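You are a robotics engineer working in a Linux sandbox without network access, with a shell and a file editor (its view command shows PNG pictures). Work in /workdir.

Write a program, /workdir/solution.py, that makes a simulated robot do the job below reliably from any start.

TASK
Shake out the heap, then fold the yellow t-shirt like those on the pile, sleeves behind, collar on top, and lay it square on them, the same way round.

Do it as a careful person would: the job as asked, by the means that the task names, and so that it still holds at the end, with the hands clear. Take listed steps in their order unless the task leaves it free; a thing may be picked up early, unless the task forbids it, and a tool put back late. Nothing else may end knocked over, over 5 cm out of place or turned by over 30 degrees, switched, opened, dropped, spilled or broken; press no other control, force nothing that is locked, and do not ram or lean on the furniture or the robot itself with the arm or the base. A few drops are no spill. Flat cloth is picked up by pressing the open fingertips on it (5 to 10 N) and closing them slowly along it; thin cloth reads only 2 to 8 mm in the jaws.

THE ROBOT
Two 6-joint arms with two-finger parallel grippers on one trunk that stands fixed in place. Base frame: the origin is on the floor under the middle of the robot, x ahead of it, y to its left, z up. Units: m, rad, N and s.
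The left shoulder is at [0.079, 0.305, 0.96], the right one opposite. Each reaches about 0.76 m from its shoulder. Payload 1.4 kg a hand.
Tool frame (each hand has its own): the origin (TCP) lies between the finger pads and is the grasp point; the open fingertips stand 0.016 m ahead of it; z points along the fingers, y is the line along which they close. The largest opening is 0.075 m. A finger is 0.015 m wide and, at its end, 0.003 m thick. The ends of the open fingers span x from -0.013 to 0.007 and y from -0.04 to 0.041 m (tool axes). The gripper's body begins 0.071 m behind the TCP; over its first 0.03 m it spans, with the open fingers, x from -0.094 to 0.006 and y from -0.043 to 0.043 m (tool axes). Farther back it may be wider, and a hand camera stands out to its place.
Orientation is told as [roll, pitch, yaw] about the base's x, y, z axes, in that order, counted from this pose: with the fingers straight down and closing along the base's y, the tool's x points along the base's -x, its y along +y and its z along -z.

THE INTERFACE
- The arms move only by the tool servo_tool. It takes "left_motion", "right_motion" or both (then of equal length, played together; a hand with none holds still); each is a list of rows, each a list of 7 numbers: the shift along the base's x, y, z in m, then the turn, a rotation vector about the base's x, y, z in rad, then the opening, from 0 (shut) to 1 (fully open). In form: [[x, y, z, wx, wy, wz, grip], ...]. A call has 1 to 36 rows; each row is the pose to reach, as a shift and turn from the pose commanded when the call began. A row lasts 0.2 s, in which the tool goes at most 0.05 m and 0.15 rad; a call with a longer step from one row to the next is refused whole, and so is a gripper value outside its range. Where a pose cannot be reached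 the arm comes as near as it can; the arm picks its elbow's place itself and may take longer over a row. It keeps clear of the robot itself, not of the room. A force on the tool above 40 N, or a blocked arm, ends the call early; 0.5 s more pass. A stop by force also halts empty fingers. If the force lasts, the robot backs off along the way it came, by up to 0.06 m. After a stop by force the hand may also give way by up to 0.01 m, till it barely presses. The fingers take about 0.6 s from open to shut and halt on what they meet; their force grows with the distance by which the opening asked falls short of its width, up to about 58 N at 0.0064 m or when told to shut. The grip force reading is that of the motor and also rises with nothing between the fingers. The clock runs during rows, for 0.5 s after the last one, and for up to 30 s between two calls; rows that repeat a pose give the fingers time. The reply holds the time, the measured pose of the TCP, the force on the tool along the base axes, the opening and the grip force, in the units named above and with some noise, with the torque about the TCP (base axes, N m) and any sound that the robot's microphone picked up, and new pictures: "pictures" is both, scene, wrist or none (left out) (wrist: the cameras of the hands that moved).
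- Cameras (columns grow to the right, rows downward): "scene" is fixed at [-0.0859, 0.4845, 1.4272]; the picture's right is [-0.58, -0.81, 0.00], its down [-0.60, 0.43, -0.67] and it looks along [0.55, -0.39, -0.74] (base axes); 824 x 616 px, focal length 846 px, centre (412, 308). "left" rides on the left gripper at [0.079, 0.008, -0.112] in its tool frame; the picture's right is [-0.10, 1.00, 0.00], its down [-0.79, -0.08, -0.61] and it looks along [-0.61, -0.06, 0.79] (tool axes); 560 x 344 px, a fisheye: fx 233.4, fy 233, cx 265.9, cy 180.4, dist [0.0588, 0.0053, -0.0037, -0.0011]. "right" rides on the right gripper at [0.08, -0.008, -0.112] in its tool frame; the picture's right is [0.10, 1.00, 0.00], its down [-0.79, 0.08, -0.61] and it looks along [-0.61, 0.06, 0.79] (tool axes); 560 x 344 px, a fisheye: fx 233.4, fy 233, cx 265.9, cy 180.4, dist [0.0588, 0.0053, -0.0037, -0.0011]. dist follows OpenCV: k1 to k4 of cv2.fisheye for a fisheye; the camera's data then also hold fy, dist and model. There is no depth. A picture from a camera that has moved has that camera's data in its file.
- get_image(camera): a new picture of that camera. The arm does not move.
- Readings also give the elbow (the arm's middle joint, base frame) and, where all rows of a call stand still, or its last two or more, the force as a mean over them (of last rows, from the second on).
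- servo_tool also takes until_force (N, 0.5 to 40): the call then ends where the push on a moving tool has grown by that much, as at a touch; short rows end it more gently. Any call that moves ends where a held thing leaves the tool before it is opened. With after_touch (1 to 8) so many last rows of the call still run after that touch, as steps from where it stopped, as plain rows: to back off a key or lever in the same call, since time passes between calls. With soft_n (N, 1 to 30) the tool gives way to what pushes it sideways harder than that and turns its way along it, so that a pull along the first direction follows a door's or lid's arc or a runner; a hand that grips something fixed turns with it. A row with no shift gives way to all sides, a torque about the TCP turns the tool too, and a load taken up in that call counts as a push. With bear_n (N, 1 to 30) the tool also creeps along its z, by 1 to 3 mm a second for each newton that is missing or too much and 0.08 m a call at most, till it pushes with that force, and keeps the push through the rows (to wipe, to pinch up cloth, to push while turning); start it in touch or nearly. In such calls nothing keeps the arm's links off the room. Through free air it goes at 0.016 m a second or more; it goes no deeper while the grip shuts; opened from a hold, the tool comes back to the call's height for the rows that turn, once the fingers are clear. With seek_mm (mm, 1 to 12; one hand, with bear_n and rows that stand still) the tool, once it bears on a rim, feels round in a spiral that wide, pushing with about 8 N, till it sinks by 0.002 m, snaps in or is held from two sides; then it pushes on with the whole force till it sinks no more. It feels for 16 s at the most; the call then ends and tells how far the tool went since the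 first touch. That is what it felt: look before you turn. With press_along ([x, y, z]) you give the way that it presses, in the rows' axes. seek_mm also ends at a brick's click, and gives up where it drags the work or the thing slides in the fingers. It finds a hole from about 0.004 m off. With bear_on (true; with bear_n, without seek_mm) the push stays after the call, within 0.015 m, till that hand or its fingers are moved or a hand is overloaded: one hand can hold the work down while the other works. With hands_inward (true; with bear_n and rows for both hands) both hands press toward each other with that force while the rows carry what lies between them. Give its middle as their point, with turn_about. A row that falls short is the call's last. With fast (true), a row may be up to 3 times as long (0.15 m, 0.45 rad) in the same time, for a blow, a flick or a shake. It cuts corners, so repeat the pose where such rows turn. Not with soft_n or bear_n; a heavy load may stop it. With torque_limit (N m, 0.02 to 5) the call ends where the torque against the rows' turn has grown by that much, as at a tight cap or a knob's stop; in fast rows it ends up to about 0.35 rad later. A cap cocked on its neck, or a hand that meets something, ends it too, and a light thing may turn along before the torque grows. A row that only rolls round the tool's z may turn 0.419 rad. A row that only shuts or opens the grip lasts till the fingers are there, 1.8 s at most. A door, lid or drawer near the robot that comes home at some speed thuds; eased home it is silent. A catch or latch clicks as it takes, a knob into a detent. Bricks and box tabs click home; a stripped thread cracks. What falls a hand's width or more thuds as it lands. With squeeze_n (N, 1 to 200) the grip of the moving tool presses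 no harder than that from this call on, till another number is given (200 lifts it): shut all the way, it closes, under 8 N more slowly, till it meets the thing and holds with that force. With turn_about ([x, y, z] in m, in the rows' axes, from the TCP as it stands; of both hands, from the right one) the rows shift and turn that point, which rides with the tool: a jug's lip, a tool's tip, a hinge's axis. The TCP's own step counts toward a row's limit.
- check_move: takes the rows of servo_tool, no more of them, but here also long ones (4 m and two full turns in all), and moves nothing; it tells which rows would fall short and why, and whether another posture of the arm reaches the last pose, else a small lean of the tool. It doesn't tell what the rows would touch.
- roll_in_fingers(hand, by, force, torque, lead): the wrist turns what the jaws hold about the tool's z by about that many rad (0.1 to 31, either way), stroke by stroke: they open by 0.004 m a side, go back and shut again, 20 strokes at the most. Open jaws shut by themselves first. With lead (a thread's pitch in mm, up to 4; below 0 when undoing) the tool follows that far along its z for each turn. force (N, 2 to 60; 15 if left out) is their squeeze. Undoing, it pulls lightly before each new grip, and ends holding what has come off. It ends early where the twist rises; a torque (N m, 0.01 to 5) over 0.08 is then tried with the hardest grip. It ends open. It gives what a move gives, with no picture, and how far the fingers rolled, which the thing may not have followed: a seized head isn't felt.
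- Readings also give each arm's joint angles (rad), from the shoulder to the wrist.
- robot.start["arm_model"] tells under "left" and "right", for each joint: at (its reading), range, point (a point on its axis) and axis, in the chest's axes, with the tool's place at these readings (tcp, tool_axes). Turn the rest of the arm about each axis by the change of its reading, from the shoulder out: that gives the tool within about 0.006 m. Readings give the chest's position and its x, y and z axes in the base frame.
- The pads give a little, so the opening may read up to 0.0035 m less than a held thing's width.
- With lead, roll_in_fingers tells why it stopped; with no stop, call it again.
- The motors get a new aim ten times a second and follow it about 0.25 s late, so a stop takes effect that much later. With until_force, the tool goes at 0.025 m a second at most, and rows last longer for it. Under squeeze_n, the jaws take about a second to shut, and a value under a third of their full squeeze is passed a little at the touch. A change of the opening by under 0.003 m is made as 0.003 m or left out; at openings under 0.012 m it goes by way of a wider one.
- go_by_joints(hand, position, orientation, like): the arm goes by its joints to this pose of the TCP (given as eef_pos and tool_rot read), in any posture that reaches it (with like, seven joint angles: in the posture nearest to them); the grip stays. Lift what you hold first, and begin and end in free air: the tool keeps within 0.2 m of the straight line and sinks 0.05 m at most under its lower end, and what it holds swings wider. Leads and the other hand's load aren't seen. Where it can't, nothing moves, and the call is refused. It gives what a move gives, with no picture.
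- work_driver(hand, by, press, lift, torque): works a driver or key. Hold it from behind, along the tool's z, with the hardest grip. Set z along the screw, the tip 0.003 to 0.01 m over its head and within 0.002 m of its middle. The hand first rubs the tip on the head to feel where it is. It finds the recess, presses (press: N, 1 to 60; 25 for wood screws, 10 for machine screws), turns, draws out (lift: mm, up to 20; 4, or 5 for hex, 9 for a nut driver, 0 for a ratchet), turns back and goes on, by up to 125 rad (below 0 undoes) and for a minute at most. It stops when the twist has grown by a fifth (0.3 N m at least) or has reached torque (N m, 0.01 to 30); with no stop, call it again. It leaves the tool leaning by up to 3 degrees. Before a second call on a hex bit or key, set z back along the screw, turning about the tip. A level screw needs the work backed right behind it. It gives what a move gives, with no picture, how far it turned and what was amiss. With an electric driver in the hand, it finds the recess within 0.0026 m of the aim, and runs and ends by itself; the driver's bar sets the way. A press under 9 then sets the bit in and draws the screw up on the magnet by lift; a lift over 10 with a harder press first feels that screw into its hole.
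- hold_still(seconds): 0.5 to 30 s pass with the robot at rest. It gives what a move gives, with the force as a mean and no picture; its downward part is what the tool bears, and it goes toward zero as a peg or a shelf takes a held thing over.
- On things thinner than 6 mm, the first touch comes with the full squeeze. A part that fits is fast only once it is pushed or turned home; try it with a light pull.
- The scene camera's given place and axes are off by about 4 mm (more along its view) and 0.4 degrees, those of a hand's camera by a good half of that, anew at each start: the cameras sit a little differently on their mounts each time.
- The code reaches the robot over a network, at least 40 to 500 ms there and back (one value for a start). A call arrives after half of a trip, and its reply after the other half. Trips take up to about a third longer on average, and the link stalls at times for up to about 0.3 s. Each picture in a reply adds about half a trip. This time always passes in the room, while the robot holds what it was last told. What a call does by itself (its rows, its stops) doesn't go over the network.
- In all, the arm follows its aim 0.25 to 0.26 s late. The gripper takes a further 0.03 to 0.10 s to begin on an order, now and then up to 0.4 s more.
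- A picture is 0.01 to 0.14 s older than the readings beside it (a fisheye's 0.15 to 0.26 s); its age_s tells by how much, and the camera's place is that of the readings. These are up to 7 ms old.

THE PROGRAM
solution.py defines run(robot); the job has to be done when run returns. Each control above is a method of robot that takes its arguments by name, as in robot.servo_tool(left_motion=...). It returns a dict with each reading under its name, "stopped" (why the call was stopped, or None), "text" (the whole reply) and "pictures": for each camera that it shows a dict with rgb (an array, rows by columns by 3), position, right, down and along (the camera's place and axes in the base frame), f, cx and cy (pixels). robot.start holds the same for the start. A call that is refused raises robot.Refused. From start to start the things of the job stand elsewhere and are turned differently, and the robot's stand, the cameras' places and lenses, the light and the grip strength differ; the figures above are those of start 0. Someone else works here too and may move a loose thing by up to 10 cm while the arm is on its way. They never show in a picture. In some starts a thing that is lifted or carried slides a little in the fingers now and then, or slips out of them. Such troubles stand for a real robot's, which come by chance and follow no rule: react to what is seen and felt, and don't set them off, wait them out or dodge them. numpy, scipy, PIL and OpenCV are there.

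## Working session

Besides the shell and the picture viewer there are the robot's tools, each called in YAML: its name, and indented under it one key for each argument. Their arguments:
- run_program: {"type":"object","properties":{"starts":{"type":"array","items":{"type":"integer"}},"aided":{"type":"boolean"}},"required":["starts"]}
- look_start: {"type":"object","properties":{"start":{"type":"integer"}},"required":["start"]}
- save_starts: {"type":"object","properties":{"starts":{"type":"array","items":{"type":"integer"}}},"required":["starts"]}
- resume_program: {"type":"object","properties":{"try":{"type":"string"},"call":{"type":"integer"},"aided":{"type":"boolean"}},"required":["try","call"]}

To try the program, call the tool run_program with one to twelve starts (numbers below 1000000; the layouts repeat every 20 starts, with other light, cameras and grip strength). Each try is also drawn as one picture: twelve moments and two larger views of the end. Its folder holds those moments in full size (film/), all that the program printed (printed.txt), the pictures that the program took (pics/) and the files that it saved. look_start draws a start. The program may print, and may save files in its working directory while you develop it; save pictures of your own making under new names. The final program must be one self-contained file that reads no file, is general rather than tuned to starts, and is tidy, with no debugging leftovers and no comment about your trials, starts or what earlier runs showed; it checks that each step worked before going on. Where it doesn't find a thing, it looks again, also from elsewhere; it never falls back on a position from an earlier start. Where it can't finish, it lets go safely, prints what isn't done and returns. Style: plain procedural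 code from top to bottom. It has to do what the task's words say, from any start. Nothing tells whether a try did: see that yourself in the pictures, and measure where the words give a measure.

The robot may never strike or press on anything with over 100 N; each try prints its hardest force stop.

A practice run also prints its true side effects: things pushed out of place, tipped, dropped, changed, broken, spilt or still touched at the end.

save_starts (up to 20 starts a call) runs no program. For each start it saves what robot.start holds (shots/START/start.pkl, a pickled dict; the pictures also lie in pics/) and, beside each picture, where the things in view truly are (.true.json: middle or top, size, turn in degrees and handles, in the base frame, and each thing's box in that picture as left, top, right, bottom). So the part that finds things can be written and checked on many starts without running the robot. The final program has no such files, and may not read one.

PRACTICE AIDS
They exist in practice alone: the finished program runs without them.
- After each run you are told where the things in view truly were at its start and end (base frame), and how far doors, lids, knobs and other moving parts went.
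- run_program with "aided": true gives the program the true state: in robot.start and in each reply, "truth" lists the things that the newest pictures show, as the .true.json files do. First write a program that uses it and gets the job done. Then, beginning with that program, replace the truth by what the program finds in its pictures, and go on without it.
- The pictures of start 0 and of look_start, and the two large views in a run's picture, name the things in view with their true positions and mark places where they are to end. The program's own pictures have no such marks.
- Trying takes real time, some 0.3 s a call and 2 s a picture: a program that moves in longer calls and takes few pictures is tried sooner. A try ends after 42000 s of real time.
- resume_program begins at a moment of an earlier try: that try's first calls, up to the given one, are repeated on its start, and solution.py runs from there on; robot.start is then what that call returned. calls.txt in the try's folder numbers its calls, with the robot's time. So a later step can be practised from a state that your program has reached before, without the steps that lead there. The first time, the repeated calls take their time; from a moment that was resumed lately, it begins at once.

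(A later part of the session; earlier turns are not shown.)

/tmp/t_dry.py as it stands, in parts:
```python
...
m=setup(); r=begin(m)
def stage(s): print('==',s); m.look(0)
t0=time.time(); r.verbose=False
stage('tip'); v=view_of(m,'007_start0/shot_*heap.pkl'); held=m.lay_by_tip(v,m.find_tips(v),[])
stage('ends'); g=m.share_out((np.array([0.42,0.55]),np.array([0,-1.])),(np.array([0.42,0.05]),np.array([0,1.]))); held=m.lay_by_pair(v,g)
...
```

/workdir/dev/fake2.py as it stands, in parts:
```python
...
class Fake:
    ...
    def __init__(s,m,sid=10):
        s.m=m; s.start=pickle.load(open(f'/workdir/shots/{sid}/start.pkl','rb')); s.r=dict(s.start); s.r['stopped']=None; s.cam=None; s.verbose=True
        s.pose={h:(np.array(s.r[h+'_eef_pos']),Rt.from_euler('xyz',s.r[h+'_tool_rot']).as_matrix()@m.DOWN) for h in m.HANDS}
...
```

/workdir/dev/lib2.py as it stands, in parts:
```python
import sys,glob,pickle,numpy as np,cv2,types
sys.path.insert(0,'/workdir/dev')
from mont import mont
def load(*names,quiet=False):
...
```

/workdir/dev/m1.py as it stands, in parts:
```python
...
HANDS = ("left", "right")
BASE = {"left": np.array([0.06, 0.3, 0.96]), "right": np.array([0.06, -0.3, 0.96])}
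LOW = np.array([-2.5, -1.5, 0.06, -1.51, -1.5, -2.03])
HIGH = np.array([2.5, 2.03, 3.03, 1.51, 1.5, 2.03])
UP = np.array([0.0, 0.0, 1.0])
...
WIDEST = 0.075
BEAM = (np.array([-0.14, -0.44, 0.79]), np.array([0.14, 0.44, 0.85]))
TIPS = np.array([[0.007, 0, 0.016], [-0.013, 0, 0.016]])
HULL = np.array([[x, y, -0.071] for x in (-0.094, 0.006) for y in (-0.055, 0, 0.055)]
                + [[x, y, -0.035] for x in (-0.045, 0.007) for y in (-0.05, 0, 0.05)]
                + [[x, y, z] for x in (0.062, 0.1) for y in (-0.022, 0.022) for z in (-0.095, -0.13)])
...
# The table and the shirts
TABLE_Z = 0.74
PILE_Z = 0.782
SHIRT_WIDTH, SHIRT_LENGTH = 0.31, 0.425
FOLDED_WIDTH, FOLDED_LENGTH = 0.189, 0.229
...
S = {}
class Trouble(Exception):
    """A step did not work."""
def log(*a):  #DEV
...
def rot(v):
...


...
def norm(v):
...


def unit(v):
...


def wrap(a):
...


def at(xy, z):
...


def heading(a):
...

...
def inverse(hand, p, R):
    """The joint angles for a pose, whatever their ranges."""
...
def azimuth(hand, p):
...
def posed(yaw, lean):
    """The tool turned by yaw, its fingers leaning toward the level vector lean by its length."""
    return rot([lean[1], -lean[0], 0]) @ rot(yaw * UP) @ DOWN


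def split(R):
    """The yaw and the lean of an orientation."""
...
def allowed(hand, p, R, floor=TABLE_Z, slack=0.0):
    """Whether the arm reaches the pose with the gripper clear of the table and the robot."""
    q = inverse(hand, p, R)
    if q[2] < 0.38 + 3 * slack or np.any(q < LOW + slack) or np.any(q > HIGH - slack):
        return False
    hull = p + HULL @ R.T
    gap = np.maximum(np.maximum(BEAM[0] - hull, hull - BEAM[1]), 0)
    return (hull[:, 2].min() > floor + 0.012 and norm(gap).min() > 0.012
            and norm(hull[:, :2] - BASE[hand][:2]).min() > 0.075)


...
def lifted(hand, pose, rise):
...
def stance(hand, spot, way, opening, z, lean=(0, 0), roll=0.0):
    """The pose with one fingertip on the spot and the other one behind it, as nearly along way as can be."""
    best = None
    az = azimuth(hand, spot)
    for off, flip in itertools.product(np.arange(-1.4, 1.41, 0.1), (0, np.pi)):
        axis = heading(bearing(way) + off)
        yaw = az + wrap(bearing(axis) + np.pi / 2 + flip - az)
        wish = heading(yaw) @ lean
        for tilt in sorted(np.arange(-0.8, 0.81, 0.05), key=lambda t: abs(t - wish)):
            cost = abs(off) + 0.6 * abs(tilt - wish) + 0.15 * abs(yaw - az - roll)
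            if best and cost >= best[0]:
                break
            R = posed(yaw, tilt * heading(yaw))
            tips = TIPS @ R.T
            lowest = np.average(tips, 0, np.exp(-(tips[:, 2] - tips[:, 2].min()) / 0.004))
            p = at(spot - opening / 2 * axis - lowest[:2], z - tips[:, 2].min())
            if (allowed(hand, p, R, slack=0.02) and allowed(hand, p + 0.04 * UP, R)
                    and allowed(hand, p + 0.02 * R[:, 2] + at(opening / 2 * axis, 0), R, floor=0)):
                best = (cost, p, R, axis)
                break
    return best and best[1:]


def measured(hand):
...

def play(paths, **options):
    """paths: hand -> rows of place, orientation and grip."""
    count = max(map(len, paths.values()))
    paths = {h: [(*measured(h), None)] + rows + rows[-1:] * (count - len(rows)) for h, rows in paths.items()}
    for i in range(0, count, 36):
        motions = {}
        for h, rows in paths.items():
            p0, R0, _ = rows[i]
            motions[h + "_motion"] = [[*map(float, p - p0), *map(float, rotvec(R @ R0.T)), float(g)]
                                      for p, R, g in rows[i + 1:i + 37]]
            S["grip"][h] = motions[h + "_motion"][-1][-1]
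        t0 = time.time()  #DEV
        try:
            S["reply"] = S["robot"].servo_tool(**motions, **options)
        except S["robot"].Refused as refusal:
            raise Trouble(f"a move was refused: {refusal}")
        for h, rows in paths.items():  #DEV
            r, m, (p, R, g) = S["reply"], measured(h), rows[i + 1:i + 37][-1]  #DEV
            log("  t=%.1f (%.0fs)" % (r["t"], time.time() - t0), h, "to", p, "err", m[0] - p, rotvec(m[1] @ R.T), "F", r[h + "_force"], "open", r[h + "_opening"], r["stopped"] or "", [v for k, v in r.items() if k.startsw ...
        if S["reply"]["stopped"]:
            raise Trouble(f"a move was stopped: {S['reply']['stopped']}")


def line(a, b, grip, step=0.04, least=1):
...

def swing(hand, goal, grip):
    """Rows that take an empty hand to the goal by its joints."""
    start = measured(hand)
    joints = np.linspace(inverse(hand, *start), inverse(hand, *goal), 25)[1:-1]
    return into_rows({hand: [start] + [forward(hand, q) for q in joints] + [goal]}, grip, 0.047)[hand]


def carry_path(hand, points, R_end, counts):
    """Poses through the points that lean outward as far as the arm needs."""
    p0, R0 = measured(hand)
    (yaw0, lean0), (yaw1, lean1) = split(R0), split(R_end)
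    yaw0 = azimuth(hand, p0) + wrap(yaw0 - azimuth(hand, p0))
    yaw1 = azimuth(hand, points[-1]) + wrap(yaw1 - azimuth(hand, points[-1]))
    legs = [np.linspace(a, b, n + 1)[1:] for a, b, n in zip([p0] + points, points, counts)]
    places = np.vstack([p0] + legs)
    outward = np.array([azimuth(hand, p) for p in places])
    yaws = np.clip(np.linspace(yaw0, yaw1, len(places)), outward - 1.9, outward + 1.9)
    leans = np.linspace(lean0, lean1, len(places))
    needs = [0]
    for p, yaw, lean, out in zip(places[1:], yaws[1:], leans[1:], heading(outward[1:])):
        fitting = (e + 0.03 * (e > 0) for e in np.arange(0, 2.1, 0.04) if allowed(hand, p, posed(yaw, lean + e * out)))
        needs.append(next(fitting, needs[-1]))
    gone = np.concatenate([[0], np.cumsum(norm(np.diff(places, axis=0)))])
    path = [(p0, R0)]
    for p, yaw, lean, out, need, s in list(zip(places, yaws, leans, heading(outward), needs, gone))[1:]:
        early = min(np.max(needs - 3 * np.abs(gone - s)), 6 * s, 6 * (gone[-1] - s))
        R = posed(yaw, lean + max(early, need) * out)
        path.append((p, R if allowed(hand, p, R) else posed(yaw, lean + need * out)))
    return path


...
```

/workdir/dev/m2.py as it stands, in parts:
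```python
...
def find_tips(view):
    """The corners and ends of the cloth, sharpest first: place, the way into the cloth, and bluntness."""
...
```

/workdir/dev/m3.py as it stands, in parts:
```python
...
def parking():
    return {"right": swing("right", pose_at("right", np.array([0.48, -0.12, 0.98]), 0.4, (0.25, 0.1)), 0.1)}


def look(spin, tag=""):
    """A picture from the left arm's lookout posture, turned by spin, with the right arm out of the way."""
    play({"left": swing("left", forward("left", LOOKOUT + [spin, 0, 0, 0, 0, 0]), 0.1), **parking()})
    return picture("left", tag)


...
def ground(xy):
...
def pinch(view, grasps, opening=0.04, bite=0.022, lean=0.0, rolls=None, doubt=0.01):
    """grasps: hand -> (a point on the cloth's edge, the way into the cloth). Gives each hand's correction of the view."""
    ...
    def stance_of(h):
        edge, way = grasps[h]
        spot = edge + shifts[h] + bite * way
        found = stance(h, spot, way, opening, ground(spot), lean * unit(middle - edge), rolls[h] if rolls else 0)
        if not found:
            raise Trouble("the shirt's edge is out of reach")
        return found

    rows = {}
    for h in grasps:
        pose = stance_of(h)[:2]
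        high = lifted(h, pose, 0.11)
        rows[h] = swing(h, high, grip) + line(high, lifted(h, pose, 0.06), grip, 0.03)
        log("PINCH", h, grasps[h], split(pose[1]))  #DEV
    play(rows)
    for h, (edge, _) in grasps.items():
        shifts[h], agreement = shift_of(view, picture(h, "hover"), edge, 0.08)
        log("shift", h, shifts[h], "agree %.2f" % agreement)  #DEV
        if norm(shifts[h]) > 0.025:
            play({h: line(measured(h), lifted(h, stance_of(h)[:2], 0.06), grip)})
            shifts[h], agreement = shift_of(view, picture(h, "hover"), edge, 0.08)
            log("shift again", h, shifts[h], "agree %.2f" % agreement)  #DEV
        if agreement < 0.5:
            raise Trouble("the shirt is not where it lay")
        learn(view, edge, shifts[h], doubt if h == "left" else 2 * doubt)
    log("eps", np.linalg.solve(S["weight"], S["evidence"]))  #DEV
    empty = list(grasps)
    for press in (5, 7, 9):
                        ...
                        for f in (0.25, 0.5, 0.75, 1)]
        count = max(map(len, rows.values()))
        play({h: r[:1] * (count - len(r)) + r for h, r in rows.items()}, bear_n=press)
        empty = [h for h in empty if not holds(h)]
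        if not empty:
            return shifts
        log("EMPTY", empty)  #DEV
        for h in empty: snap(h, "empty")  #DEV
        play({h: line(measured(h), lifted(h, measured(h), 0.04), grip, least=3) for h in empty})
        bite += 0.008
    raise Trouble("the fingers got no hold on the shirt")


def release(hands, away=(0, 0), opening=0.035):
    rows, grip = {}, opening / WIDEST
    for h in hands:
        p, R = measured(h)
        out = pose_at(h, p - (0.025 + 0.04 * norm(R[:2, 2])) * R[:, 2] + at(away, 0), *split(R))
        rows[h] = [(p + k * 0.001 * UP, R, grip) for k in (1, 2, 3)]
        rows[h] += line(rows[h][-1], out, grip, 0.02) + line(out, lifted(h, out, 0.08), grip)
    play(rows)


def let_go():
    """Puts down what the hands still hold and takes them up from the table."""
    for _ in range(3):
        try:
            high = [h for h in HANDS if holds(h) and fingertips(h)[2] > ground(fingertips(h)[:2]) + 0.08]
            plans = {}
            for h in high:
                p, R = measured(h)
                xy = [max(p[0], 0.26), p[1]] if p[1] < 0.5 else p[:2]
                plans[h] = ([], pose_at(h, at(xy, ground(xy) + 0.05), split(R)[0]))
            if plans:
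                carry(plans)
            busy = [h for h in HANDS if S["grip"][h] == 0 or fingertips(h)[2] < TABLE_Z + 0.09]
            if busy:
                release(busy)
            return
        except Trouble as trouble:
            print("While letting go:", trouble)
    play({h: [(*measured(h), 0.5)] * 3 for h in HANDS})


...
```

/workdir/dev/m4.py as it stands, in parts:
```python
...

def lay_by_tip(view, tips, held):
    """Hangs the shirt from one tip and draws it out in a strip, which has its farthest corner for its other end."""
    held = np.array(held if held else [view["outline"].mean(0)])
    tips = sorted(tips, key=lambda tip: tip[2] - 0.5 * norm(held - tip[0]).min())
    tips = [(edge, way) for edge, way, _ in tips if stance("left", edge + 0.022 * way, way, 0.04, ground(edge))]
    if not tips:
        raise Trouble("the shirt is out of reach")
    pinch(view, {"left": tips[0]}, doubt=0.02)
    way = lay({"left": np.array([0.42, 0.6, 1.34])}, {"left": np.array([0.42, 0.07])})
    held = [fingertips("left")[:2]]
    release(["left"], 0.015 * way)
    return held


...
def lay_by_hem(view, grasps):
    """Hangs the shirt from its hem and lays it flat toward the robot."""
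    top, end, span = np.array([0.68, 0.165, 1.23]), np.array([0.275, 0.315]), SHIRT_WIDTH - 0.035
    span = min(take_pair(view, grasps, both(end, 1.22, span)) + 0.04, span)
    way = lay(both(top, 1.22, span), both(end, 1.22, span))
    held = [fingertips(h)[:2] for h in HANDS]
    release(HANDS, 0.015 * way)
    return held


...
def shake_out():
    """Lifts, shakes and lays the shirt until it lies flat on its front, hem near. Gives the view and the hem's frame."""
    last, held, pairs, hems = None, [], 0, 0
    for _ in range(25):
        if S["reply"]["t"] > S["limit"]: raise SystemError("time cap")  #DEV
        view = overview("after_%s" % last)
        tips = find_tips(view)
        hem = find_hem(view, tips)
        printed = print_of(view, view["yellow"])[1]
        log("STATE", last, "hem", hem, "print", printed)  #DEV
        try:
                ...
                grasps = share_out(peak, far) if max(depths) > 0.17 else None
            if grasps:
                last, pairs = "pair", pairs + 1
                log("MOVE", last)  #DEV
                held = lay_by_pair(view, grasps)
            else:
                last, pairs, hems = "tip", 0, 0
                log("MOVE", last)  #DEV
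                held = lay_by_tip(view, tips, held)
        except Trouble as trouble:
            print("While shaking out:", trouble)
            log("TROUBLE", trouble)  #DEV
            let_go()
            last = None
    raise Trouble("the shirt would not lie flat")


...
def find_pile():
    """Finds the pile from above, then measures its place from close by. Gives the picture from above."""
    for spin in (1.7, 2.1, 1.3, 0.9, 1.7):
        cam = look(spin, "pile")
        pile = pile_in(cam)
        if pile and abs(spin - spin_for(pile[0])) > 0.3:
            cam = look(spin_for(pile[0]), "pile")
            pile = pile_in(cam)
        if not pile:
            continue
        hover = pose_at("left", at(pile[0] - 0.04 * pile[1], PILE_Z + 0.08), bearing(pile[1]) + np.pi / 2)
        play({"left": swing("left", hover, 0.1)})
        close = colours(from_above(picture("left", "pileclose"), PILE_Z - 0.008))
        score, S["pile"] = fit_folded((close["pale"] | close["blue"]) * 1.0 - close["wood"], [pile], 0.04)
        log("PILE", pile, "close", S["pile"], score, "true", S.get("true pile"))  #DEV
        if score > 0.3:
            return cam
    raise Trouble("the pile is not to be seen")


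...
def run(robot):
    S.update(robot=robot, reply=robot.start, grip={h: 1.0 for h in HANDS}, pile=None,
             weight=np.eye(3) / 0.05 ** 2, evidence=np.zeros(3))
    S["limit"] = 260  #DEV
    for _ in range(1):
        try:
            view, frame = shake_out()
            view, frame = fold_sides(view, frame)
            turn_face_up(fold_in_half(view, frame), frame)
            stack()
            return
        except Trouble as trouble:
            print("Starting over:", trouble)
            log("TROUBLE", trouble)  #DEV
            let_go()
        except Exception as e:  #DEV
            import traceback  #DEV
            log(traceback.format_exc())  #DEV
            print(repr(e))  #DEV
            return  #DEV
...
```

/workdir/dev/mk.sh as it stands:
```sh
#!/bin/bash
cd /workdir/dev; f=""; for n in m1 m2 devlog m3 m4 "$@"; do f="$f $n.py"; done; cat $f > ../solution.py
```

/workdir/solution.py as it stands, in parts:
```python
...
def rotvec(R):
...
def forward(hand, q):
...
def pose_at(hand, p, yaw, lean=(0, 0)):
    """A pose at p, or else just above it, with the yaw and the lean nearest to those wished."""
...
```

```bash
cd /workdir; python3 - <<'E'
def sub(p,a,b,n=1):
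    s=open(p).read(); assert s.count(a)>=1,(p,a); open(p,'w').write(s.replace(a,b) if n==0 else s.replace(a,b,n))
p='dev/m1.py'
sub(p,'''BEAM = (np.array([-0.14, -0.44, 0.79]), np.array([0.14, 0.44, 0.85]))
''','''BEAM = (np.array([-0.155, -0.424, 0.797]), np.array([0.155, 0.424, 0.855]))
SHELL = np.array([[x, side * y, z, radius] for side in (1, -1) for x, y, z, radius in (
    (-0.004, 0.01, -0.003, 0.028), (0.096, 0, -0.121, 0.016), (-0.077, 0.026, -0.067, 0.032),
    (-0.005, 0.031, -0.057, 0.025), (-0.048, 0, -0.143, 0.038), (-0.032, 0.024, -0.035, 0.026))])
''')
sub(p,'''TABLE_Z = 0.74
''','''TABLE_Z = 0.74
WALL = (np.array([0.7071, -0.7071]), 0.585)
''')
sub(p,'''    """Whether the arm reaches the pose with the gripper clear of the table and the robot."""
    q = inverse(hand, p, R)
    if q[2] < 0.38 + 3 * slack or np.any(q < LOW + slack) or np.any(q > HIGH - slack):
        return False
    hull = p + HULL @ R.T
    gap = np.maximum(np.maximum(BEAM[0] - hull, hull - BEAM[1]), 0)
    return (hull[:, 2].min() > floor + 0.012 and norm(gap).min() > 0.012
            and norm(hull[:, :2] - BASE[hand][:2]).min() > 0.075)
''','''    """Whether the arm reaches the pose with the gripper clear of the table, the wall and the robot."""
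    q = inverse(hand, p, R)
    if q[2] < 0.4 + 14 * slack or np.any(q < LOW + slack) or np.any(q > HIGH - slack):
        return False
    balls = p + SHELL[:, :3] @ R.T
    to_beam = norm(np.maximum(np.maximum(BEAM[0] - balls, balls - BEAM[1]), 0))
    to_shoulder = norm(np.column_stack([balls[:, 0], np.abs(balls[:, 1]), np.maximum(balls[:, 2], 1)]) - [0.056, 0.3, 1])
    room = np.min([to_beam, to_shoulder - 0.053, WALL[1] - balls[:, :2] @ WALL[0]], 0) - SHELL[:, 3]
    return room.min() > 0.012 + 0.4 * slack and p[2] + (HULL @ R[2]).min() > floor + 0.012
''')
sub(p,'''    """The pose with one fingertip on the spot and the other one behind it, as nearly along way as can be."""''',
'''    """The pose with one fingertip on the spot and the other one behind it, as nearly along way as can be.

    The finger behind stands a little lower, so that it scoops the cloth toward the other one.
    """''')
sub(p,'''            R = posed(yaw, tilt * heading(yaw))
''','''            R = rot(0.04 * np.cross(at(axis, 0), UP)) @ posed(yaw, tilt * heading(yaw))
''')
sub(p,'''                    and allowed(hand, p + 0.02 * R[:, 2] + at(opening / 2 * axis, 0), R, floor=0)):''',
'''                    and allowed(hand, p + 0.02 * R[:, 2], R, floor=0, slack=0.01)
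                    and allowed(hand, p + 0.02 * R[:, 2] + at(opening / 2 * axis, 0), R, floor=0, slack=0.01)):''')
sub(p,'''    paths = {h: [(*measured(h), None)] + rows + rows[-1:] * (count - len(rows)) for h, rows in paths.items()}
''','''    paths = {h: [(*S["origin"][h], None)] + rows + rows[-1:] * (count - len(rows)) for h, rows in paths.items()}
''')
sub(p,'''        if S["reply"]["stopped"]:
            raise''','''        if "bear_n" in options: log("   TEXT", S["reply"]["text"].split("t: ")[0][:400].replace("\\n", " "), [k for k in S["reply"] if not k.startswith(("left_", "right_", "chest"))])  #DEV
        for h, rows in paths.items():
            S["origin"][h] = measured(h)
            if "bear_n" in options and not S["reply"]["stopped"]:
                # Friction holds a pressing hand off its command, and the next move counts from that command.
                p, R, _ = rows[-1]
                S["origin"][h] = (p + (measured(h)[0] - p) @ R[:, 2] * R[:, 2], R)
        if S["reply"]["stopped"]:
            raise''')
sub(p,'''def swing(hand, goal, grip):
    """Rows that take an empty hand to the goal by its joints."""
    start = measured(hand)''','''def swing(hand, goal, grip):
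    """Rows that take an empty hand to the goal by its joints."""
    start = S["origin"][hand]''')
sub(p,'''    p0, R0 = measured(hand)
    (yaw0, lean0)''','''    p0, R0 = S["origin"][hand]
    (yaw0, lean0)''')
sub(p,'''def play(paths, **options):
    """paths: hand -> rows of place, orientation and grip."""
    count = max(map(len, paths.values()))''','''def play(paths, rest=0, **options):
    """paths: hand -> rows of place, orientation and grip. So many rows of rest follow."""
    count = max(map(len, paths.values())) + rest''')

p='dev/m3.py'
sub(p,'0.1), **parking()})','0.1), **parking()}, rest=2)')
sub(p,'''    play(rows)
    for h, (edge, _) in grasps.items():''','''    play(rows, rest=1)
    for h, (edge, _) in grasps.items():''')
sub(p,'''            play({h: line(measured(h), lifted(h, stance_of(h)[:2], 0.06), grip)})''','''            play({h: line(measured(h), lifted(h, stance_of(h)[:2], 0.06), grip, 0.02)}, rest=1)''')
sub(p,'''        rows = {}
        for h in empty:
            # The finger behind the edge goes a little lower and scoops the cloth toward the other one.
            p, R, axis = stance_of(h)
            dipped = rot(0.04 * np.cross(at(axis, 0), UP)) @ R
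            near = p + 0.016 * (R - dipped)[:, 2] + 0.008 * UP
            rows[h] = line(measured(h), (near, dipped), grip, least=3) + [(near, dipped, grip)] * 4
            rows[h] += [(near + at(axis, 0) * opening / 2 * min(1, f + 0.25), dipped, grip * (1 - f))
                        for f in (0.25, 0.5, 0.75, 1)]
        count = max(map(len, rows.values()))
        play({h: r[:1] * (count - len(r)) + r for h, r in rows.items()}, bear_n=press)
''','''        stances = {h: stance_of(h) for h in empty}
        play({h: line(measured(h), (p - 0.008 * R[:, 2], R), grip, 0.025, least=3) for h, (p, R, _) in stances.items()})
        play({h: [(p + 0.004 * R[:, 2] + at(axis, 0) * opening / 2 * slid, R, grip * (1 - shut))
                  for slid, shut in ((0, 0), (0, 0), (0, 0), (0.5, 0.25), (0.75, 0.5), (1, 0.75), (1, 1))]
              for h, (p, R, axis) in stances.items()}, bear_n=press)
''')
sub(p,'''        play({h: line(measured(h), lifted(h, measured(h), 0.04), grip, least=3) for h in empty})''',
'''        play({h: line(S["origin"][h], lifted(h, measured(h), 0.04), grip, least=3) for h in empty})''')
sub(p,'''        p, R = measured(h)
        out = pose_at''','''        p, R = S["origin"][h]
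        out = pose_at''')
sub(p,'''    play({h: [(*measured(h), 0.5)] * 3 for h in HANDS})''','''    play({h: [(*S["origin"][h], 0.5)] * 3 for h in HANDS})''')

p='dev/m4.py'
sub(p,'''def lay_by_tip(view, tips, held):
    """Hangs the shirt from one tip and draws it out in a strip, which has its farthest corner for its other end."""
    held = np.array(held if held else [view["outline"].mean(0)])
    tips = sorted(tips, key=lambda tip: tip[2] - 0.5 * norm(held - tip[0]).min())
    tips = [(edge, way) for edge, way, _ in tips if stance("left", edge + 0.022 * way, way, 0.04, ground(edge))]
    if not tips:
        raise Trouble("the shirt is out of reach")
    pinch(view, {"left": tips[0]}, doubt=0.02)
''','''def lay_by_tip(view, tips, held, tried):
    """Hangs the shirt from one tip and draws it out in a strip, which has its farthest corner for its other end."""
    held = np.array(held if held else [view["outline"].mean(0)])

    def cost(tip):
        edge, _, blunt = tip
        awkward = abs(norm(edge - BASE["left"][:2]) - 0.38) > 0.17
        return blunt - 0.5 * norm(held - edge).min() + 0.2 * awkward + sum(norm(xy - edge) < 0.04 for xy in tried)

    tips = [(edge, way) for edge, way, _ in sorted(tips, key=cost)
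            if stance("left", edge + 0.022 * way, way, 0.04, ground(edge))]
    if not tips:
        raise Trouble("the shirt is out of reach")
    tried.append(tips[0][0])
    pinch(view, {"left": tips[0]}, doubt=0.02)
    tried.clear()
''')
sub(p,"held = lay_by_tip(view, tips, held)","held = lay_by_tip(view, tips, held, tried)")
sub(p,"last, held, pairs, hems = None, [], 0, 0","last, held, tried, pairs, hems = None, [], [], 0, 0")
sub(p,"np.array([0.68, 0.165, 1.23]), np.array([0.275, 0.315])","np.array([0.68, 0.17, 1.23]), np.array([0.29, 0.315])")
sub(p,'''             weight=np.eye(3) / 0.05 ** 2, evidence=np.zeros(3))
''','''             weight=np.eye(3) / 0.05 ** 2, evidence=np.zeros(3))
    S["origin"] = {h: measured(h) for h in HANDS}
''')
sub(p,'play({"left": swing("left", hover, 0.1)})','play({"left": swing("left", hover, 0.1)}, rest=2)')
sub('dev/fake2.py',"    return r\n","    m.S['origin']={h:m.measured(h) for h in m.HANDS}\n    return r\n")
sub('dev/fake2.py',"s.r['stopped']=None;","s.r['stopped']=None; s.r['text']='';")
sub('/tmp/t_dry.py',"m.find_tips(v),[])","m.find_tips(v),[],[])")
E
sed -i 's/r.verbose=False/r.verbose=True/' /tmp/t_dry.py; python3 /tmp/t_dry.py 2>&1 | grep -v "0.407 0.204" | cut -c1-170 | head -120
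```

```text
== tip
  t=8.2 n=18 l [0.266 0.465 0.817] y0.0 l[-0.1 -0. ] near 0.274 
  t=9.5 n=3 l [0.267 0.465 0.765] y0.0 l[-0.1 -0. ] near 0.489 
  t=11.6 n=7 l [0.267 0.444 0.753] y0.0 l[-0.1 -0. ] near 0.484 
  t=15.1 n=14 l [0.42 0.6  1.34] y0.0 l[1.2 0.7] near 0.475 
  t=17.6 n=9 l [0.42 0.6  1.34] y0.0 l[1.2 0.7] near 0.478 
  t=21.9 n=18 l [0.42  0.07  0.768] y0.0 l[0.  0.4] near 0.090 
  t=24.2 n=8 l [0.42  0.038 0.886] y0.0 l[0.2 0.3] near 0.033 
== ends
  t=32.4 n=18 l [0.417 0.549 0.816] y0.0 l[ 0. -0.] r [0.418 0.051 0.817] y-0.0 l[0.1 0. ] near 0.201 
  t=33.7 n=3 l [0.417 0.549 0.764] y0.0 l[ 0. -0.] r [0.417 0.051 0.765] y-0.0 l[0.1 0. ] near 0.302 
  t=35.8 n=7 l [0.417 0.528 0.752] y0.0 l[ 0. -0.] r [0.418 0.072 0.753] y-0.0 l[0.1 0. ] near 0.298 
  t=38.9 n=12 l [0.319 0.523 1.21 ] y-0.3 l[0.6 0.4] r [0.201 0.077 1.21 ] y-0.3 l[0.2 0.6] near 0.218 
  t=41.4 n=9 l [0.319 0.523 1.21 ] y-0.3 l[0.6 0.4] r [0.201 0.077 1.21 ] y-0.3 l[0.2 0.6] near 0.218 
  t=44.7 n=13 l [0.659 0.433 0.768] y-0.3 l[0.5 0.4] r [ 0.541 -0.013  0.768] y-0.3 l[0.2 0.3] near 0.189 
  t=47.0 n=8 l [0.653 0.412 0.887] y-0.3 l[0.6 0.4] r [ 0.549 -0.027  0.884] y-0.3 l[0.2 0.4] near 0.303 
== peak
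  t=56.0 n=19 l [0.621 0.513 0.817] y-0.4 l[ 0.6 -0.3] r [0.302 0.204 0.819] y-0.7 l[-0.1  0.2] near 0.099 
  t=57.3 n=3 l [0.616 0.515 0.763] y-0.4 l[ 0.6 -0.3] r [0.303 0.203 0.766] y-1.0 l[-0.1  0.2] near 0.105 
  t=59.4 n=7 l [0.615 0.493 0.754] y-0.4 l[ 0.6 -0.3] r [0.318 0.217 0.755] y-1.0 l[-0.1  0.2] near 0.121 
  t=62.9 n=14 l [0.313 0.5   1.21 ] y0.1 l[0.5 0.6] r [0.207 0.1   1.21 ] y-0.4 l[0.2 0.6] near 0.094 
  t=65.4 n=9 l [0.313 0.5   1.21 ] y0.1 l[0.5 0.6] r [0.207 0.1   1.21 ] y-0.4 l[0.2 0.6] near 0.195 
  t=68.7 n=13 l [0.653 0.41  0.768] y0.1 l[0.5 0.1] r [0.547 0.01  0.768] y-0.4 l[0.2 0.4] near 0.162 
  t=71.0 n=8 l [0.648 0.4   0.887] y0.1 l[0.6 0.1] r [ 0.555 -0.012  0.886] y-0.4 l[0.2 0.4] near 0.316 
== hem
  t=78.2 n=14 l [0.404 0.46  0.818] y1.3 l[-0.  -0.2] r [0.33  0.205 0.817] y1.3 l[0.2 0.4] near 0.108 
  t=79.5 n=3 l [0.404 0.461 0.766] y1.3 l[-0.  -0.2] r [0.329 0.202 0.765] y1.3 l[0.2 0.4] near 0.130 
  t=81.6 n=7 l [0.423 0.454 0.754] y1.3 l[-0.  -0.2] r [0.35  0.201 0.754] y1.3 l[0.2 0.4] near 0.126 
  t=84.9 n=13 l [0.727 0.299 1.23 ] y1.2 l[1.5 0. ] r [0.633 0.041 1.23 ] y1.2 l[1.4 0.8] near 0.121 
  t=87.4 n=9 l [0.727 0.299 1.23 ] y1.2 l[1.5 0. ] r [0.633 0.041 1.23 ] y1.2 l[1.4 0.8] near 0.121 
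  t=90.9 n=14 l [0.337 0.444 0.768] y1.2 l[ 0.5 -0.2] r [0.243 0.186 0.768] y1.2 l[0.1 0.1] near 0.097 
  t=93.2 n=8 l [0.303 0.457 0.887] y1.2 l[ 0.5 -0.2] r [0.224 0.186 0.881] y1.2 l[-0.   0.3] near 0.097 
== change
  t=100.0 n=14 l [0.404 0.46  0.818] y1.3 l[-0.  -0.2] r [0.33  0.205 0.817] y1.3 l[0.2 0.4] near 0.108 
  t=101.3 n=3 l [0.404 0.461 0.766] y1.3 l[-0.  -0.2] r [0.329 0.202 0.765] y1.3 l[0.2 0.4] near 0.130 
  t=103.4 n=7 l [0.423 0.454 0.754] y1.3 l[-0.  -0.2] r [0.35  0.201 0.754] y1.3 l[0.2 0.4] near 0.126 
  t=106.3 n=11 l [0.392 0.552 1.2  ] y1.1 l[0.7 0.3] r [0.268 0.308 1.2  ] y1.1 l[0.4 1.4] near 0.082 
  t=108.8 n=9 l [0.392 0.552 1.2  ] y1.1 l[0.7 0.3] r [0.268 0.308 1.2  ] y1.1 l[0.4 1.4] near 0.082 
  t=111.7 n=11 l [0.458 0.419 0.768] y1.0 l[-0.2  0.5] r [0.322 0.181 0.768] y1.0 l[-0.2  0.5] near 0.071 
  t=114.0 n=8 r [0.337 0.148 0.887] y1.0 l[-0.2  0.5] near 0.071 
  t=116.1 n=7 r [ 0.48 -0.12  0.98] y0.4 l[0.2 0.1] near 0.145 
  t=119.8 n=15 l [ 0.502 -0.001  0.775] y-0.8 l[ 0.2 -0.2] near 0.062 
  t=121.9 n=7 l [ 0.488 -0.007  0.888] y-0.8 l[ 0.2 -0.2] near 0.007 
== hem2
{'left': (array([0.299, 0.188]), array([1.  , 0.03])), 'right': (array([ 0.505, -0.023]), array([-0.029,  1.   ]))}
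  t=130.1 n=13 l [0.3   0.184 0.817] y1.3 l[ 0.  -0.1] r [ 0.504 -0.022  0.817] y0.0 l[0.2 0. ] near 0.130 
  t=131.4 n=3 l [0.3   0.185 0.765] y1.6 l[ 0.  -0.1] r [ 0.502 -0.022  0.765] y0.0 l[0.2 0. ] near 0.119 
  t=133.5 n=7 l [0.32  0.184 0.753] y1.6 l[ 0.  -0.1] r [ 0.504 -0.002  0.753] y0.0 l[0.2 0. ] near 0.091 
  t=137.2 n=15 l [0.727 0.299 1.23 ] y0.5 l[1.6 0. ] r [0.633 0.041 1.23 ] y-1.1 l[1.3 0.6] near 0.084 
  t=139.7 n=9 l [0.727 0.299 1.23 ] y0.5 l[1.6 0. ] r [0.633 0.041 1.23 ] y-1.1 l[1.3 0.6] near 0.189 
  t=143.2 n=14 l [0.337 0.444 0.768] y0.5 l[ 0.5 -0.2] r [0.243 0.186 0.768] y-0.6 l[-0. -0.] near 0.097 
  t=145.5 n=8 l [0.303 0.457 0.887] y0.5 l[ 0.4 -0.2] r [0.229 0.191 0.874] y-0.6 l[-0.   0.1] near 0.068 
== sleeve
FLAT? body 1.000 corner 0.98 length 0.419 sleeve 0.22 (array([0.247, 0.336]), array([ 0.935, -0.355]))
True
  t=153.1 n=18 l [0.603 0.41  0.817] y-0.4 l[ 0.4 -0.2] near 0.252 
  t=154.4 n=3 l [0.6   0.411 0.765] y-0.4 l[ 0.4 -0.2] near 0.407 
  t=156.5 n=7 l [0.597 0.39  0.754] y-0.4 l[ 0.4 -0.2] near 0.397 
  t=159.0 n=9 l [0.549 0.217 0.768] y-0.4 l[0.3 0.6] near 0.179 
  t=161.3 n=8 l [0.534 0.182 0.887] y-0.4 l[0.3 0.6] near 0.093 
== corner
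  t=170.7 n=20 l [0.325 0.471 0.816] y-0.4 l[-0. -0.] near 0.270 
  t=172.0 n=3 l [0.325 0.471 0.764] y-0.4 l[-0. -0.] near 0.480 
  t=174.1 n=7 l [0.317 0.452 0.752] y-0.4 l[-0. -0.] near 0.472 
  t=175.8 n=5 l [0.285 0.363 0.765] y-0.4 l[0.1 0.6] near 0.344 
  t=178.1 n=8 l [0.279 0.329 0.885] y-0.4 l[0.1 0.6] near 0.296 
== x
  t=187.3 n=19 l [0.437 0.057 0.816] y-0.4 l[0. 0.] near 0.063 
  t=188.6 n=3 l [0.437 0.057 0.764] y-0.4 l[0. 0.] near 0.080 
  t=190.7 n=7 l [0.444 0.076 0.752] y-0.4 l[0. 0.] near 0.110 
  t=193.2 n=9 l [0.54  0.222 0.766] y-0.4 l[-0.  -0.5] near 0.121 
  t=195.5 n=8 l [0.545 0.253 0.885] y-0.4 l[ 0.1 -0.5] near 0.277 
== corner
  t=204.3 n=20 l [0.215 0.183 0.819] y-0.4 l[-0.3  0.2] near 0.193 
  t=205.6 n=3 l [0.217 0.182 0.767] y-0.4 l[-0.3  0.2] near 0.237 
  t=207.7 n=7 l [0.22  0.203 0.756] y-0.4 l[-0.3  0.2] near 0.254 
  t=209.6 n=6 l [0.25  0.293 0.77 ] y-0.4 l[-0.3 -0.6] near 0.279 
  t=211.9 n=8 l [0.267 0.328 0.889] y-0.4 l[-0.3 -0.6] near 0.377 
== x
  t=219.9 n=14 l [0.281 0.401 0.819] y1.2 l[-0.1 -0.3] r [0.234 0.258 0.821] y-0.5 l[-0.4  0.5] near 0.079 
  t=221.2 n=3 l [0.282 0.403 0.767] y1.2 l[-0.1 -0.3] r [0.237 0.254 0.767] y-0.8 l[-0.4  0.5] near 0.067 
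  t=223.3 n=7 l [0.3   0.393 0.755] y1.2 l[-0.1 -0.3] r [0.248 0.273 0.757] y-0.8 l[-0.4  0.5] near 0.044 
  t=226.6 n=13 l [0.626 0.265 0.777] y1.2 l[ 0.3 -0.2] r [0.567 0.145 0.778] y-0.8 l[0.5 0.7] near 0.053 
  t=228.9 n=8 l [0.627 0.268 0.893] y1.2 l[ 0.3 -0.1] r [0.553 0.11  0.895] y-0.8 l[0.5 0.7] near 0.053 
== flip
  t=235.5 n=13 l [0.495 0.34  0.819] y1.2 l[-0.1 -0.3] r [0.436 0.19  0.817] y1.2 l[0.3 0.6] near 0.070 
  t=236.8 n=3 l [0.496 0.342 0.767] y1.2 l[-0.1 -0.3] r [0.434 0.186 0.763] y1.2 l[0.3 0.6] near 0.073 
  t=238.9 n=7 l [0.518 0.33  0.755] y1.2 l[-0.1 -0.3] r [0.461 0.184 0.754] y1.2 l[0.3 0.6] near 0.067 
  t=242.0 n=12 l [0.31  0.34  0.985] y1.6 l[ 0.  -0.3] r [0.31  0.18  0.985] y1.6 l[0.1 0.5] near 0.052 
  t=244.7 n=10 l [0.495 0.34  0.775] y1.6 l[-0.2 -0.3] r [0.495 0.18  0.775] y1.6 l[0.1 0.9] near 0.055 
  t=247.0 n=8 l [0.519 0.352 0.892] y1.6 l[ 0.  -0.2] r [0.506 0.138 0.891] y1.6 l[0.1 0.9] near 0.086 
== stack
  t=251.3 n=18 l [0.11  0.656 1.251] y-2.9 l[0.1 0.8] r [ 0.48 -0.12  0.98] y0.4 l[0.2 0.1] near 0.180 
  t=254.2 n=11 l [0.03  0.621 0.862] y2.8 l[0. 0.] near 0.494 
  t=261.7 n=34 l [0.552 0.281 0.816] y-1.5 l[-0. -0.] near 0.248 
  t=263.0 n=3 l [0.552 0.281 0.764] y-1.5 l[-0. -0.] near 0.263 
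  t=265.1 n=7 l [0.527 0.278 0.752] y-1.5 l[-0. -0.] near 0.274 
  t=273.0 n=36 l [0.038 0.9   0.766] y1.5 l[0.  0.6] near 0.283 
  t=277.7 n=20 l [0.006 0.562 0.811] y2.8 l[0. 0.] near 0.505 
  t=279.8 n=7 l [0.005 0.557 0.916] y2.8 l[0. 0.] near 0.505 
  t=282.7 n=11 l [0.052 0.66  1.251] y-2.7 l[-0.1  0.8] r [ 0.48 -0.12  0.98] y0.4 l[0.2 0.1] near 0.488 
== stack
  t=284.2 n=4 l [0.11  0.656 1.251] y-2.9 l[0.1 0.8] r [ 0.48 -0.12  0.98] y0.4 l[0.2 0.1] near 0.487 
  t=287.3 n=12 l [0.033 0.526 0.862] y2.7 l[0. 0.] near 0.489 
  t=294.6 n=33 l [0.552 0.281 0.816] y-1.5 l[-0. -0.] near 0.248 
  t=295.9 n=3 l [0.552 0.281 0.764] y-1.5 l[-0. -0.] near 0.263 
  t=298.0 n=7 l [0.527 0.278 0.752] y-1.5 l[-0. -0.] near 0.274 
  t=305.9 n=36 l [0.075 0.807 0.768] y1.8 l[0.  0.2] near 0.284 
  t=306.8 n=1 l [0.066 0.783 0.77 ] y1.9 l[0.  0.1] near 0.505 
  t=312.3 n=24 l [0.013 0.482 0.803] y2.7 l[-0.3 -1. ] near 0.505 
  t=314.8 n=9 l [0.027 0.527 0.912] y2.7 l[-0.3 -0.5] near 0.505 
  t=318.3 n=14 l [0.052 0.66  1.251] y-2.7 l[-0.1  0.8] r [ 0.48 -0.12  0.98] y0.4 l[0.2 0.1] near 0.488 
== stack
  t=319.8 n=4 l [0.11  0.656 1.251] y-2.9 l[0.1 0.8] r [ 0.48 -0.12  0.98] y0.4 l[0.2 0.1] near 0.487 
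  t=323.5 n=15 l [0.003 0.555 0.862] y1.8 l[0. 0.] near 0.491 
  t=329.6 n=27 l [0.552 0.281 0.816] y-1.5 l[-0. -0.] near 0.248 
  t=330.9 n=3 l [0.552 0.281 0.764] y-1.5 l[-0. -0.] near 0.263 
  t=333.0 n=7 l [0.527 0.278 0.752] y-1.5 l[-0. -0.] near 0.274 
  t=338.9 n=26 l [0.235 0.661 0.77 ] y1.4 l[0. 0.] near 0.282 
  t=343.2 n=18 l [-0.057  0.538  0.811] y1.8 l[0. 0.] near 0.505 
```

```bash
cd /workdir; sed -i 's/np.array(\[0.48, -0.12, 0.98\]), 0.4, (0.25, 0.1))/np.array([0.38, -0.23, 0.98]), 0.3)/' dev/m3.py; cat > dev/x_probe.py <<'E'


def run(robot):
    S.update(robot=robot, reply=robot.start, grip={h: 1.0 for h in HANDS}, pile=None, weight=np.eye(3) / 0.05 ** 2, evidence=np.zeros(3))
    S["origin"] = {h: measured(h) for h in HANDS}
    seed = int(abs(robot.start["left_force"][0] * 1000 + robot.start["right_eef_pos"][0] * 1e5))
    rng = np.random.default_rng(seed)
    out = []
    look(1.7)
    hand = "left"
    for g in (0.06, 0.5):
        play({"left": swing("left", pose_at("left", np.array([0.0, 0.64, 0.92]), 2.5), g)})
        p0, R0 = measured(hand)
        n = 0
        while n < 120:
            z = rng.uniform(0.8, 0.86)
            a, d = np.array([rng.uniform(-0.14, 0.06), 0.6, z]), np.array([0, -0.007, 0])
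            c = np.radians(rng.uniform(15, 75))
            R = posed(c + np.pi / 2 + rng.uniform(-0.5, 0.3) - np.pi * (rng.random() < 0.3), -rng.uniform(-0.1, 0.6) * heading(c) + rng.uniform(-0.4, 0.4) * heading(c + np.pi / 2))
            ok = lambda p: (lambda q: q[2] > 0.4 and np.all(q > LOW + 0.02) and np.all(q < HIGH - 0.02))(inverse(hand, p, R))
            ps = list(itertools.takewhile(ok, [a + k * d for k in range(30)]))
            if len(ps) < 22:
                continue
            n += 1
            qs = np.linspace(inverse(hand, p0, R0), inverse(hand, a + 0.05 * UP, R), 5)[1:-1]
            poses = [forward(hand, q) for q in qs] + [(p, R) for p in ps]
            rows = [[*map(float, p - p0), *map(float, rotvec(Q @ R0.T)), float(g)] for p, Q in poses]
            try:
                r = robot.check_move(**{hand + "_motion": rows})
                out.append((hand, poses, g, {k: v for k, v in r.items() if k != "pictures"}))
            except robot.Refused as e:
                out.append((hand, poses, g, str(e)))
        pickle.dump(out, open("probe.pkl", "wb"))
E
dev/mk.sh x_probe; python3 -m py_compile solution.py
```

```text
(no output)
```

run_program:
  starts: [17,3]
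  aided: true

```text
start 17: the program ran to its end; ended at 46 s after 244 calls; force stops 0; side effects: none; picture: runs/018_start17/film.png
truly, at the start (base frame, m): yellow t-shirt middle [0.302, 0.35, 0.767], its own corners (two of the hem, then the upper outer ends) [[0.258, 0.313, 0.742], [0.338, 0.289, 0.742], [0.381, 0.293, 0.741], [0.21, 0.358, 0.741]], the middle of its top edge [0.383, 0.415, 0.749], 20% lying open; folded white t-shirt middle [0.049, 0.563, 0.771], turned -23.0 degrees; folded blue t-shirt middle [0.049, 0.574, 0.75], turned -26.0 degrees
truly, at the end (base frame, m): yellow t-shirt middle [0.302, 0.35, 0.767], its own corners (two of the hem, then the upper outer ends) [[0.258, 0.313, 0.742], [0.338, 0.289, 0.742], [0.381, 0.293, 0.741], [0.21, 0.358, 0.741]], the middle of its top edge [0.383, 0.415, 0.749], 20% lying open; folded white t-shirt middle [0.049, 0.563, 0.771], turned -23.0 degrees; folded blue t-shirt middle [0.049, 0.574, 0.75], turned -26.0 degrees

start 3: the program ran to its end; ended at 26 s after 244 calls; force stops 0; side effects: none; picture: runs/018_start3/film.png
truly, at the start (base frame, m): yellow t-shirt middle [0.314, 0.372, 0.767], its own corners (two of the hem, then the upper outer ends) [[0.3, 0.427, 0.742], [0.244, 0.367, 0.742], [0.228, 0.326, 0.741], [0.362, 0.45, 0.741]], the middle of its top edge [0.336, 0.27, 0.749], 20% lying open; folded white t-shirt middle [0.0, 0.594, 0.771], turned -48.0 degrees; folded blue t-shirt middle [0.007, 0.601, 0.75], turned -51.0 degrees
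truly, at the end (base frame, m): yellow t-shirt middle [0.314, 0.372, 0.767], its own corners (two of the hem, then the upper outer ends) [[0.3, 0.427, 0.742], [0.244, 0.367, 0.742], [0.228, 0.326, 0.741], [0.362, 0.45, 0.741]], the middle of its top edge [0.336, 0.27, 0.749], 20% lying open; folded white t-shirt middle [0.0, 0.594, 0.771], turned -48.0 degrees; folded blue t-shirt middle [0.007, 0.601, 0.75], turned -51.0 degrees
```

```bash
cd /workdir; cat > /tmp/t_body3.py <<'E'
import sys,re; sys.path.insert(0,'/workdir/dev')
from lib2 import *
from scipy.optimize import least_squares
m=load('m1',quiet=True)
B,F=pickle.load(open('/tmp/body.pkl','rb'))
B=[(b[0],b[1],b[2],0.5,0) for b in B if b[4]<2 or b[0]=='right']
for s in (17,3):
  for hand,poses,g,r in pickle.load(open(f'/workdir/runs/018_start{s}/probe.pkl','rb')):
    if isinstance(r,str): continue
    mm=re.search(r'\(row (\d+): ([^;]*); short by ([\d.]+) m and ([\d.]+) rad',r['text'])
    if not mm: continue
    k=int(mm[1])-1
    if 'body' in mm[2] and k>3:
        d=m.unit(poses[k-1][0]-poses[k][0]); B.append((hand,poses[k][0]+d*float(mm[3]),poses[k][1],g,1))
P=np.array([b[1] for b in B]); R=np.array([b[2] for b in B]); G=np.array([b[3] for b in B]); N=np.array([b[4] for b in B])>0
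print(len(B),N.sum())
def gaps(x,P,R,G):
    bx,by,z0,z1,cx,cr,cz,k0,k1=x[:9]; sp=x[9:].reshape(-1,4)
    pts=np.concatenate([sp[:,:3],sp[:,:3]*[1,-1,1]]); rad=np.r_[sp[:,3],sp[:,3]]
    pts=np.repeat(pts[None],len(P),0)
    n=len(sp)
    for j,k in ((0,k0),(5,k1),(6,k1)): pts[:,j,1]+=k*G*0.0375; pts[:,n+j,1]-=k*G*0.0375
    W=P[:,None]+np.einsum('nij,nkj->nki',R,pts)
    d=np.maximum(np.array([-bx,-by,z0])-W,W-np.array([bx,by,z1])); a=m.norm(np.maximum(d,0))+np.minimum(d.max(-1),0)-rad
    c=np.hypot(W[...,0]-cx,np.abs(W[...,1])-0.3); c=np.hypot(c,np.maximum(W[...,2]-cz,0))-cr-rad
    return np.concatenate([a,c],1)
x0=np.array([0.155,0.424,0.797,0.855,0.056,0.053,1.005,1,1, -0.004,0,-0.003,0.02, 0.096,0.0,-0.121,0.016, -0.077,0.026,-0.067,0.03, -0.005,0.031,-0.067,0.025, -0.048,0,-0.143,0.038, -0.032,0.01,-0.035,0.02, -0.005,0.01,-0.035,0.02])
xo=x0.copy(); xo[7:9]=0; xo[9:13]=(-0.004,0.01,-0.003,0.028); xo[17:25]=(-0.077,0.026,-0.067,0.032,-0.005,0.031,-0.057,0.025); xo[29:33]=(-0.032,0.024,-0.035,0.026); xo[33:]=(0,0,-0.03,0.01)
g=gaps(xo,P,R,G).min(1)
for gg in (0.06,0.5): print('old',gg,np.quantile(g[N&(G==gg)],[0,.05,.25,.5,.75,.95,1]))
rng=np.random.default_rng(0); best=None
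for t in range(14):
    xs=x0+rng.normal(0,0.008,len(x0))*(t>0)
    r=least_squares(lambda x:np.r_[gaps(x,P,R,G).min(1),0.15*(x-x0)*np.r_[[1]*7,0.01,0.01,[1]*28]],xs,loss='soft_l1',f_scale=0.003,max_nfev=60)
    if best is None or r.cost<best.cost: best=r
x=best.x; g=gaps(x,P,R,G); print(x[:9]); print(x[9:].reshape(-1,4))
for sel in (N,~N): print(np.quantile(g.min(1)[sel],[0,.01,.05,.25,.5,.75,.95,.99,1]))
print(np.bincount(g.argmin(1),minlength=28).reshape(4,7))
for i in np.argsort(-np.abs(g.min(1)))[:8]:
    b=B[i]; print(b[0],b[1],'roll %.2f'%m.wrap(m.split(b[2])[0]-m.azimuth(b[0],b[1])),m.split(b[2])[1],b[3],'%.3f'%g[i].min(),m.inverse(*b[:3]))
E
python3 /tmp/t_body3.py; python3 - <<'E'
import json,glob,numpy as np
for s in range(20):
    for f in glob.glob(f'/workdir/runs/*_start{s}/shot_*.pkl'):
        import pickle
        d=pickle.load(open(f,'rb')); t=[t for t in d.get('truth') or [] if 'white' in t['name']]
        if t:
            t=t[0]; k=[k for k in t if 'turn' in k][0]; c=np.array(t.get('middle') or t.get('position') or t.get('centre'))[:2]; a=np.radians(t[k]+90); print(s,c,t[k]+90,(c-0.1145*np.array([np.cos(a),np.sin(a)])).round(3)); break
E
```

```text
1087 413
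old 0.06 [-0.051 -0.017 -0.009 -0.006 -0.002  0.008  0.022]
old 0.5 [-0.049 -0.03  -0.006  0.001  0.003  0.006  0.017]
[0.166 0.435 0.801 0.86  0.06  0.065 0.979 0.973 1.   ]
[[ 0.005  0.005  0.01   0.002]
 [ 0.091 -0.    -0.119  0.01 ]
 [-0.076  0.025 -0.067  0.023]
 [-0.004  0.035 -0.065  0.01 ]
 [-0.049  0.001 -0.144  0.026]
 [-0.039  0.003 -0.034  0.015]
 [ 0.004  0.015 -0.043  0.005]]
[-0.03  -0.024 -0.016 -0.002  0.     0.002  0.006  0.012  0.019]
[-0.02  -0.016 -0.004 -0.001  0.     0.002  0.007  0.009  0.02 ]
[[340  46 143  55  17  26 128]
 [ 49  88  14  25   1   8  52]
 [  1  31   2   1   1   0   0]
 [  0  57   0   0   2   0   0]]
left [-0.092  0.429  0.836] roll 0.02 [ 0.223 -0.369] 0.5 -0.030 [ 2.372  0.471  2.016  1.073  0.107 -0.107]
left [-0.096  0.428  0.84 ] roll -0.25 [-0.305  0.027] 0.5 -0.027 [ 2.259 -0.149  2.556  0.516  0.217  0.076]
left [-0.089  0.423  0.844] roll 0.15 [-0.055 -0.079] 0.5 -0.026 [ 2.41   0.035  2.366  0.752  0.095 -0.187]
left [-0.079  0.433  0.838] roll -0.12 [-0.08  -0.362] 0.5 -0.025 [ 2.173  0.286  2.204  0.91   0.268 -0.12 ]
left [-0.105  0.429  0.829] roll -0.14 [-0.398  0.147] 0.5 -0.024 [ 2.328 -0.242  2.694  0.305  0.184  0.023]
left [-0.081  0.425  0.841] roll 0.38 [-0.115 -0.296] 0.5 -0.024 [ 2.289  0.141  2.301  0.85   0.28  -0.535]
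left [-0.132  0.408  0.841] roll -0.53 [-0.487 -0.344] 0.5 -0.022 [2.179 0.142 2.411 0.592 0.596 0.076]
left [-0.125  0.407  0.821] roll -0.38 [-0.278 -0.196] 0.5 -0.021 [2.335 0.114 2.435 0.54  0.336 0.107]Traceback (most recent call last):
  File "<stdin>", line 7, in <module>
IndexError: list index out of range
```

```bash
cd /workdir; ls shots | tr '\n' ' '; cat /tmp/t_tow.py | head -20
```

```text
0 1 10 11 12 13 14 15 16 17 18 19 2 3 4 5 6 7 8 9 import sys; sys.path.insert(0,'/workdir/dev')
from lib2 import *
import json,time
m=load('m1','m2','m3','m4',quiet=True); ims=[]; names=[]
P=[(0.078,0.584,-43),(-0.026,0.585,-51),(0.045,0.658,-22),(0.031,0.655,-27),(0.049,0.563,-23),(0.042,0.565,-75),(0.089,0.601,-22),(0.04,0.641,-53),(0.095,0.602,-44),(0.0,0.7,-20)]
for x,y,a in P:
    pile=(np.array([x,y]),m.heading(np.radians(a+90))); t0=time.time()
    path,ang,left=m.tow_path(np.array([0.475,0.26]),np.array([1.,0]),pile)
    im=np.full(m.GRID.shape[:2]+(3,),230,np.uint8)
    box(m,im,pile,0.0945,-0.1145,0.1145,(0,150,0))
    for i in range(0,60,6): box(m,im,(path[i],m.heading(ang[i])),0.09,-0.21,0.012,(200,200-3*i,3*i))
    cv2.polylines(im,[np.int32([px(p) for p in path])],False,(0,0,255),1)
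    cv2.circle(im,px([0.06,0.3]),310,(0,0,0),1)
    ims.append(crop(im,-0.2,0.8,0.0,1.1,0.7)); names.append('len %.2f r %.3f'%(left[0],m.norm(path-[0.06,0.3]).max()))
    print(path[-1]-(pile[0]-0.1025*pile[1]),np.degrees(ang[-1]-np.interp([0.3,0.22,0.15,0.08],left[::-1],ang[::-1])),time.time()-t0)
cv2.imwrite('/workdir/view/a.png',mont(ims,5,None,names))
```

```bash
cd /workdir; python3 - <<'E'
import pickle,glob,numpy as np
seen={}
for f in glob.glob('/workdir/runs/*/shot_*.pkl'):
    s=int(f.split('/')[-2].split('start')[1])
    if s in seen or not any(k in f for k in ('heap','after','pile','first','_001_')): continue
    d=pickle.load(open(f,'rb')); t=[t for t in d.get('truth') or [] if 'white' in t['name']]
    if t: seen[s]=t[0]
print(list(seen.values())[0])
for s in sorted(seen):
    t=seen[s]; c=np.array([v for k,v in t.items() if k in('middle','centre','center','pos','position')][0])[:2]; a=[v for k,v in t.items() if 'turn' in k or 'yaw' in k][0]+90
    print(s,c,a,(c-0.1145*np.array([np.cos(np.radians(a)),np.sin(np.radians(a))])).round(3))
E
```

```text
{'name': 'folded white t-shirt', 'centre': [0.048, 0.572, 0.771], 'size': [0.189, 0.229, 0.021], 'yaw': -40.0, 'tilt': 0, 'foot_top_z': [0.761, 0.782]}
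10 [0.048 0.572] 50.0 [-0.026  0.484]
```

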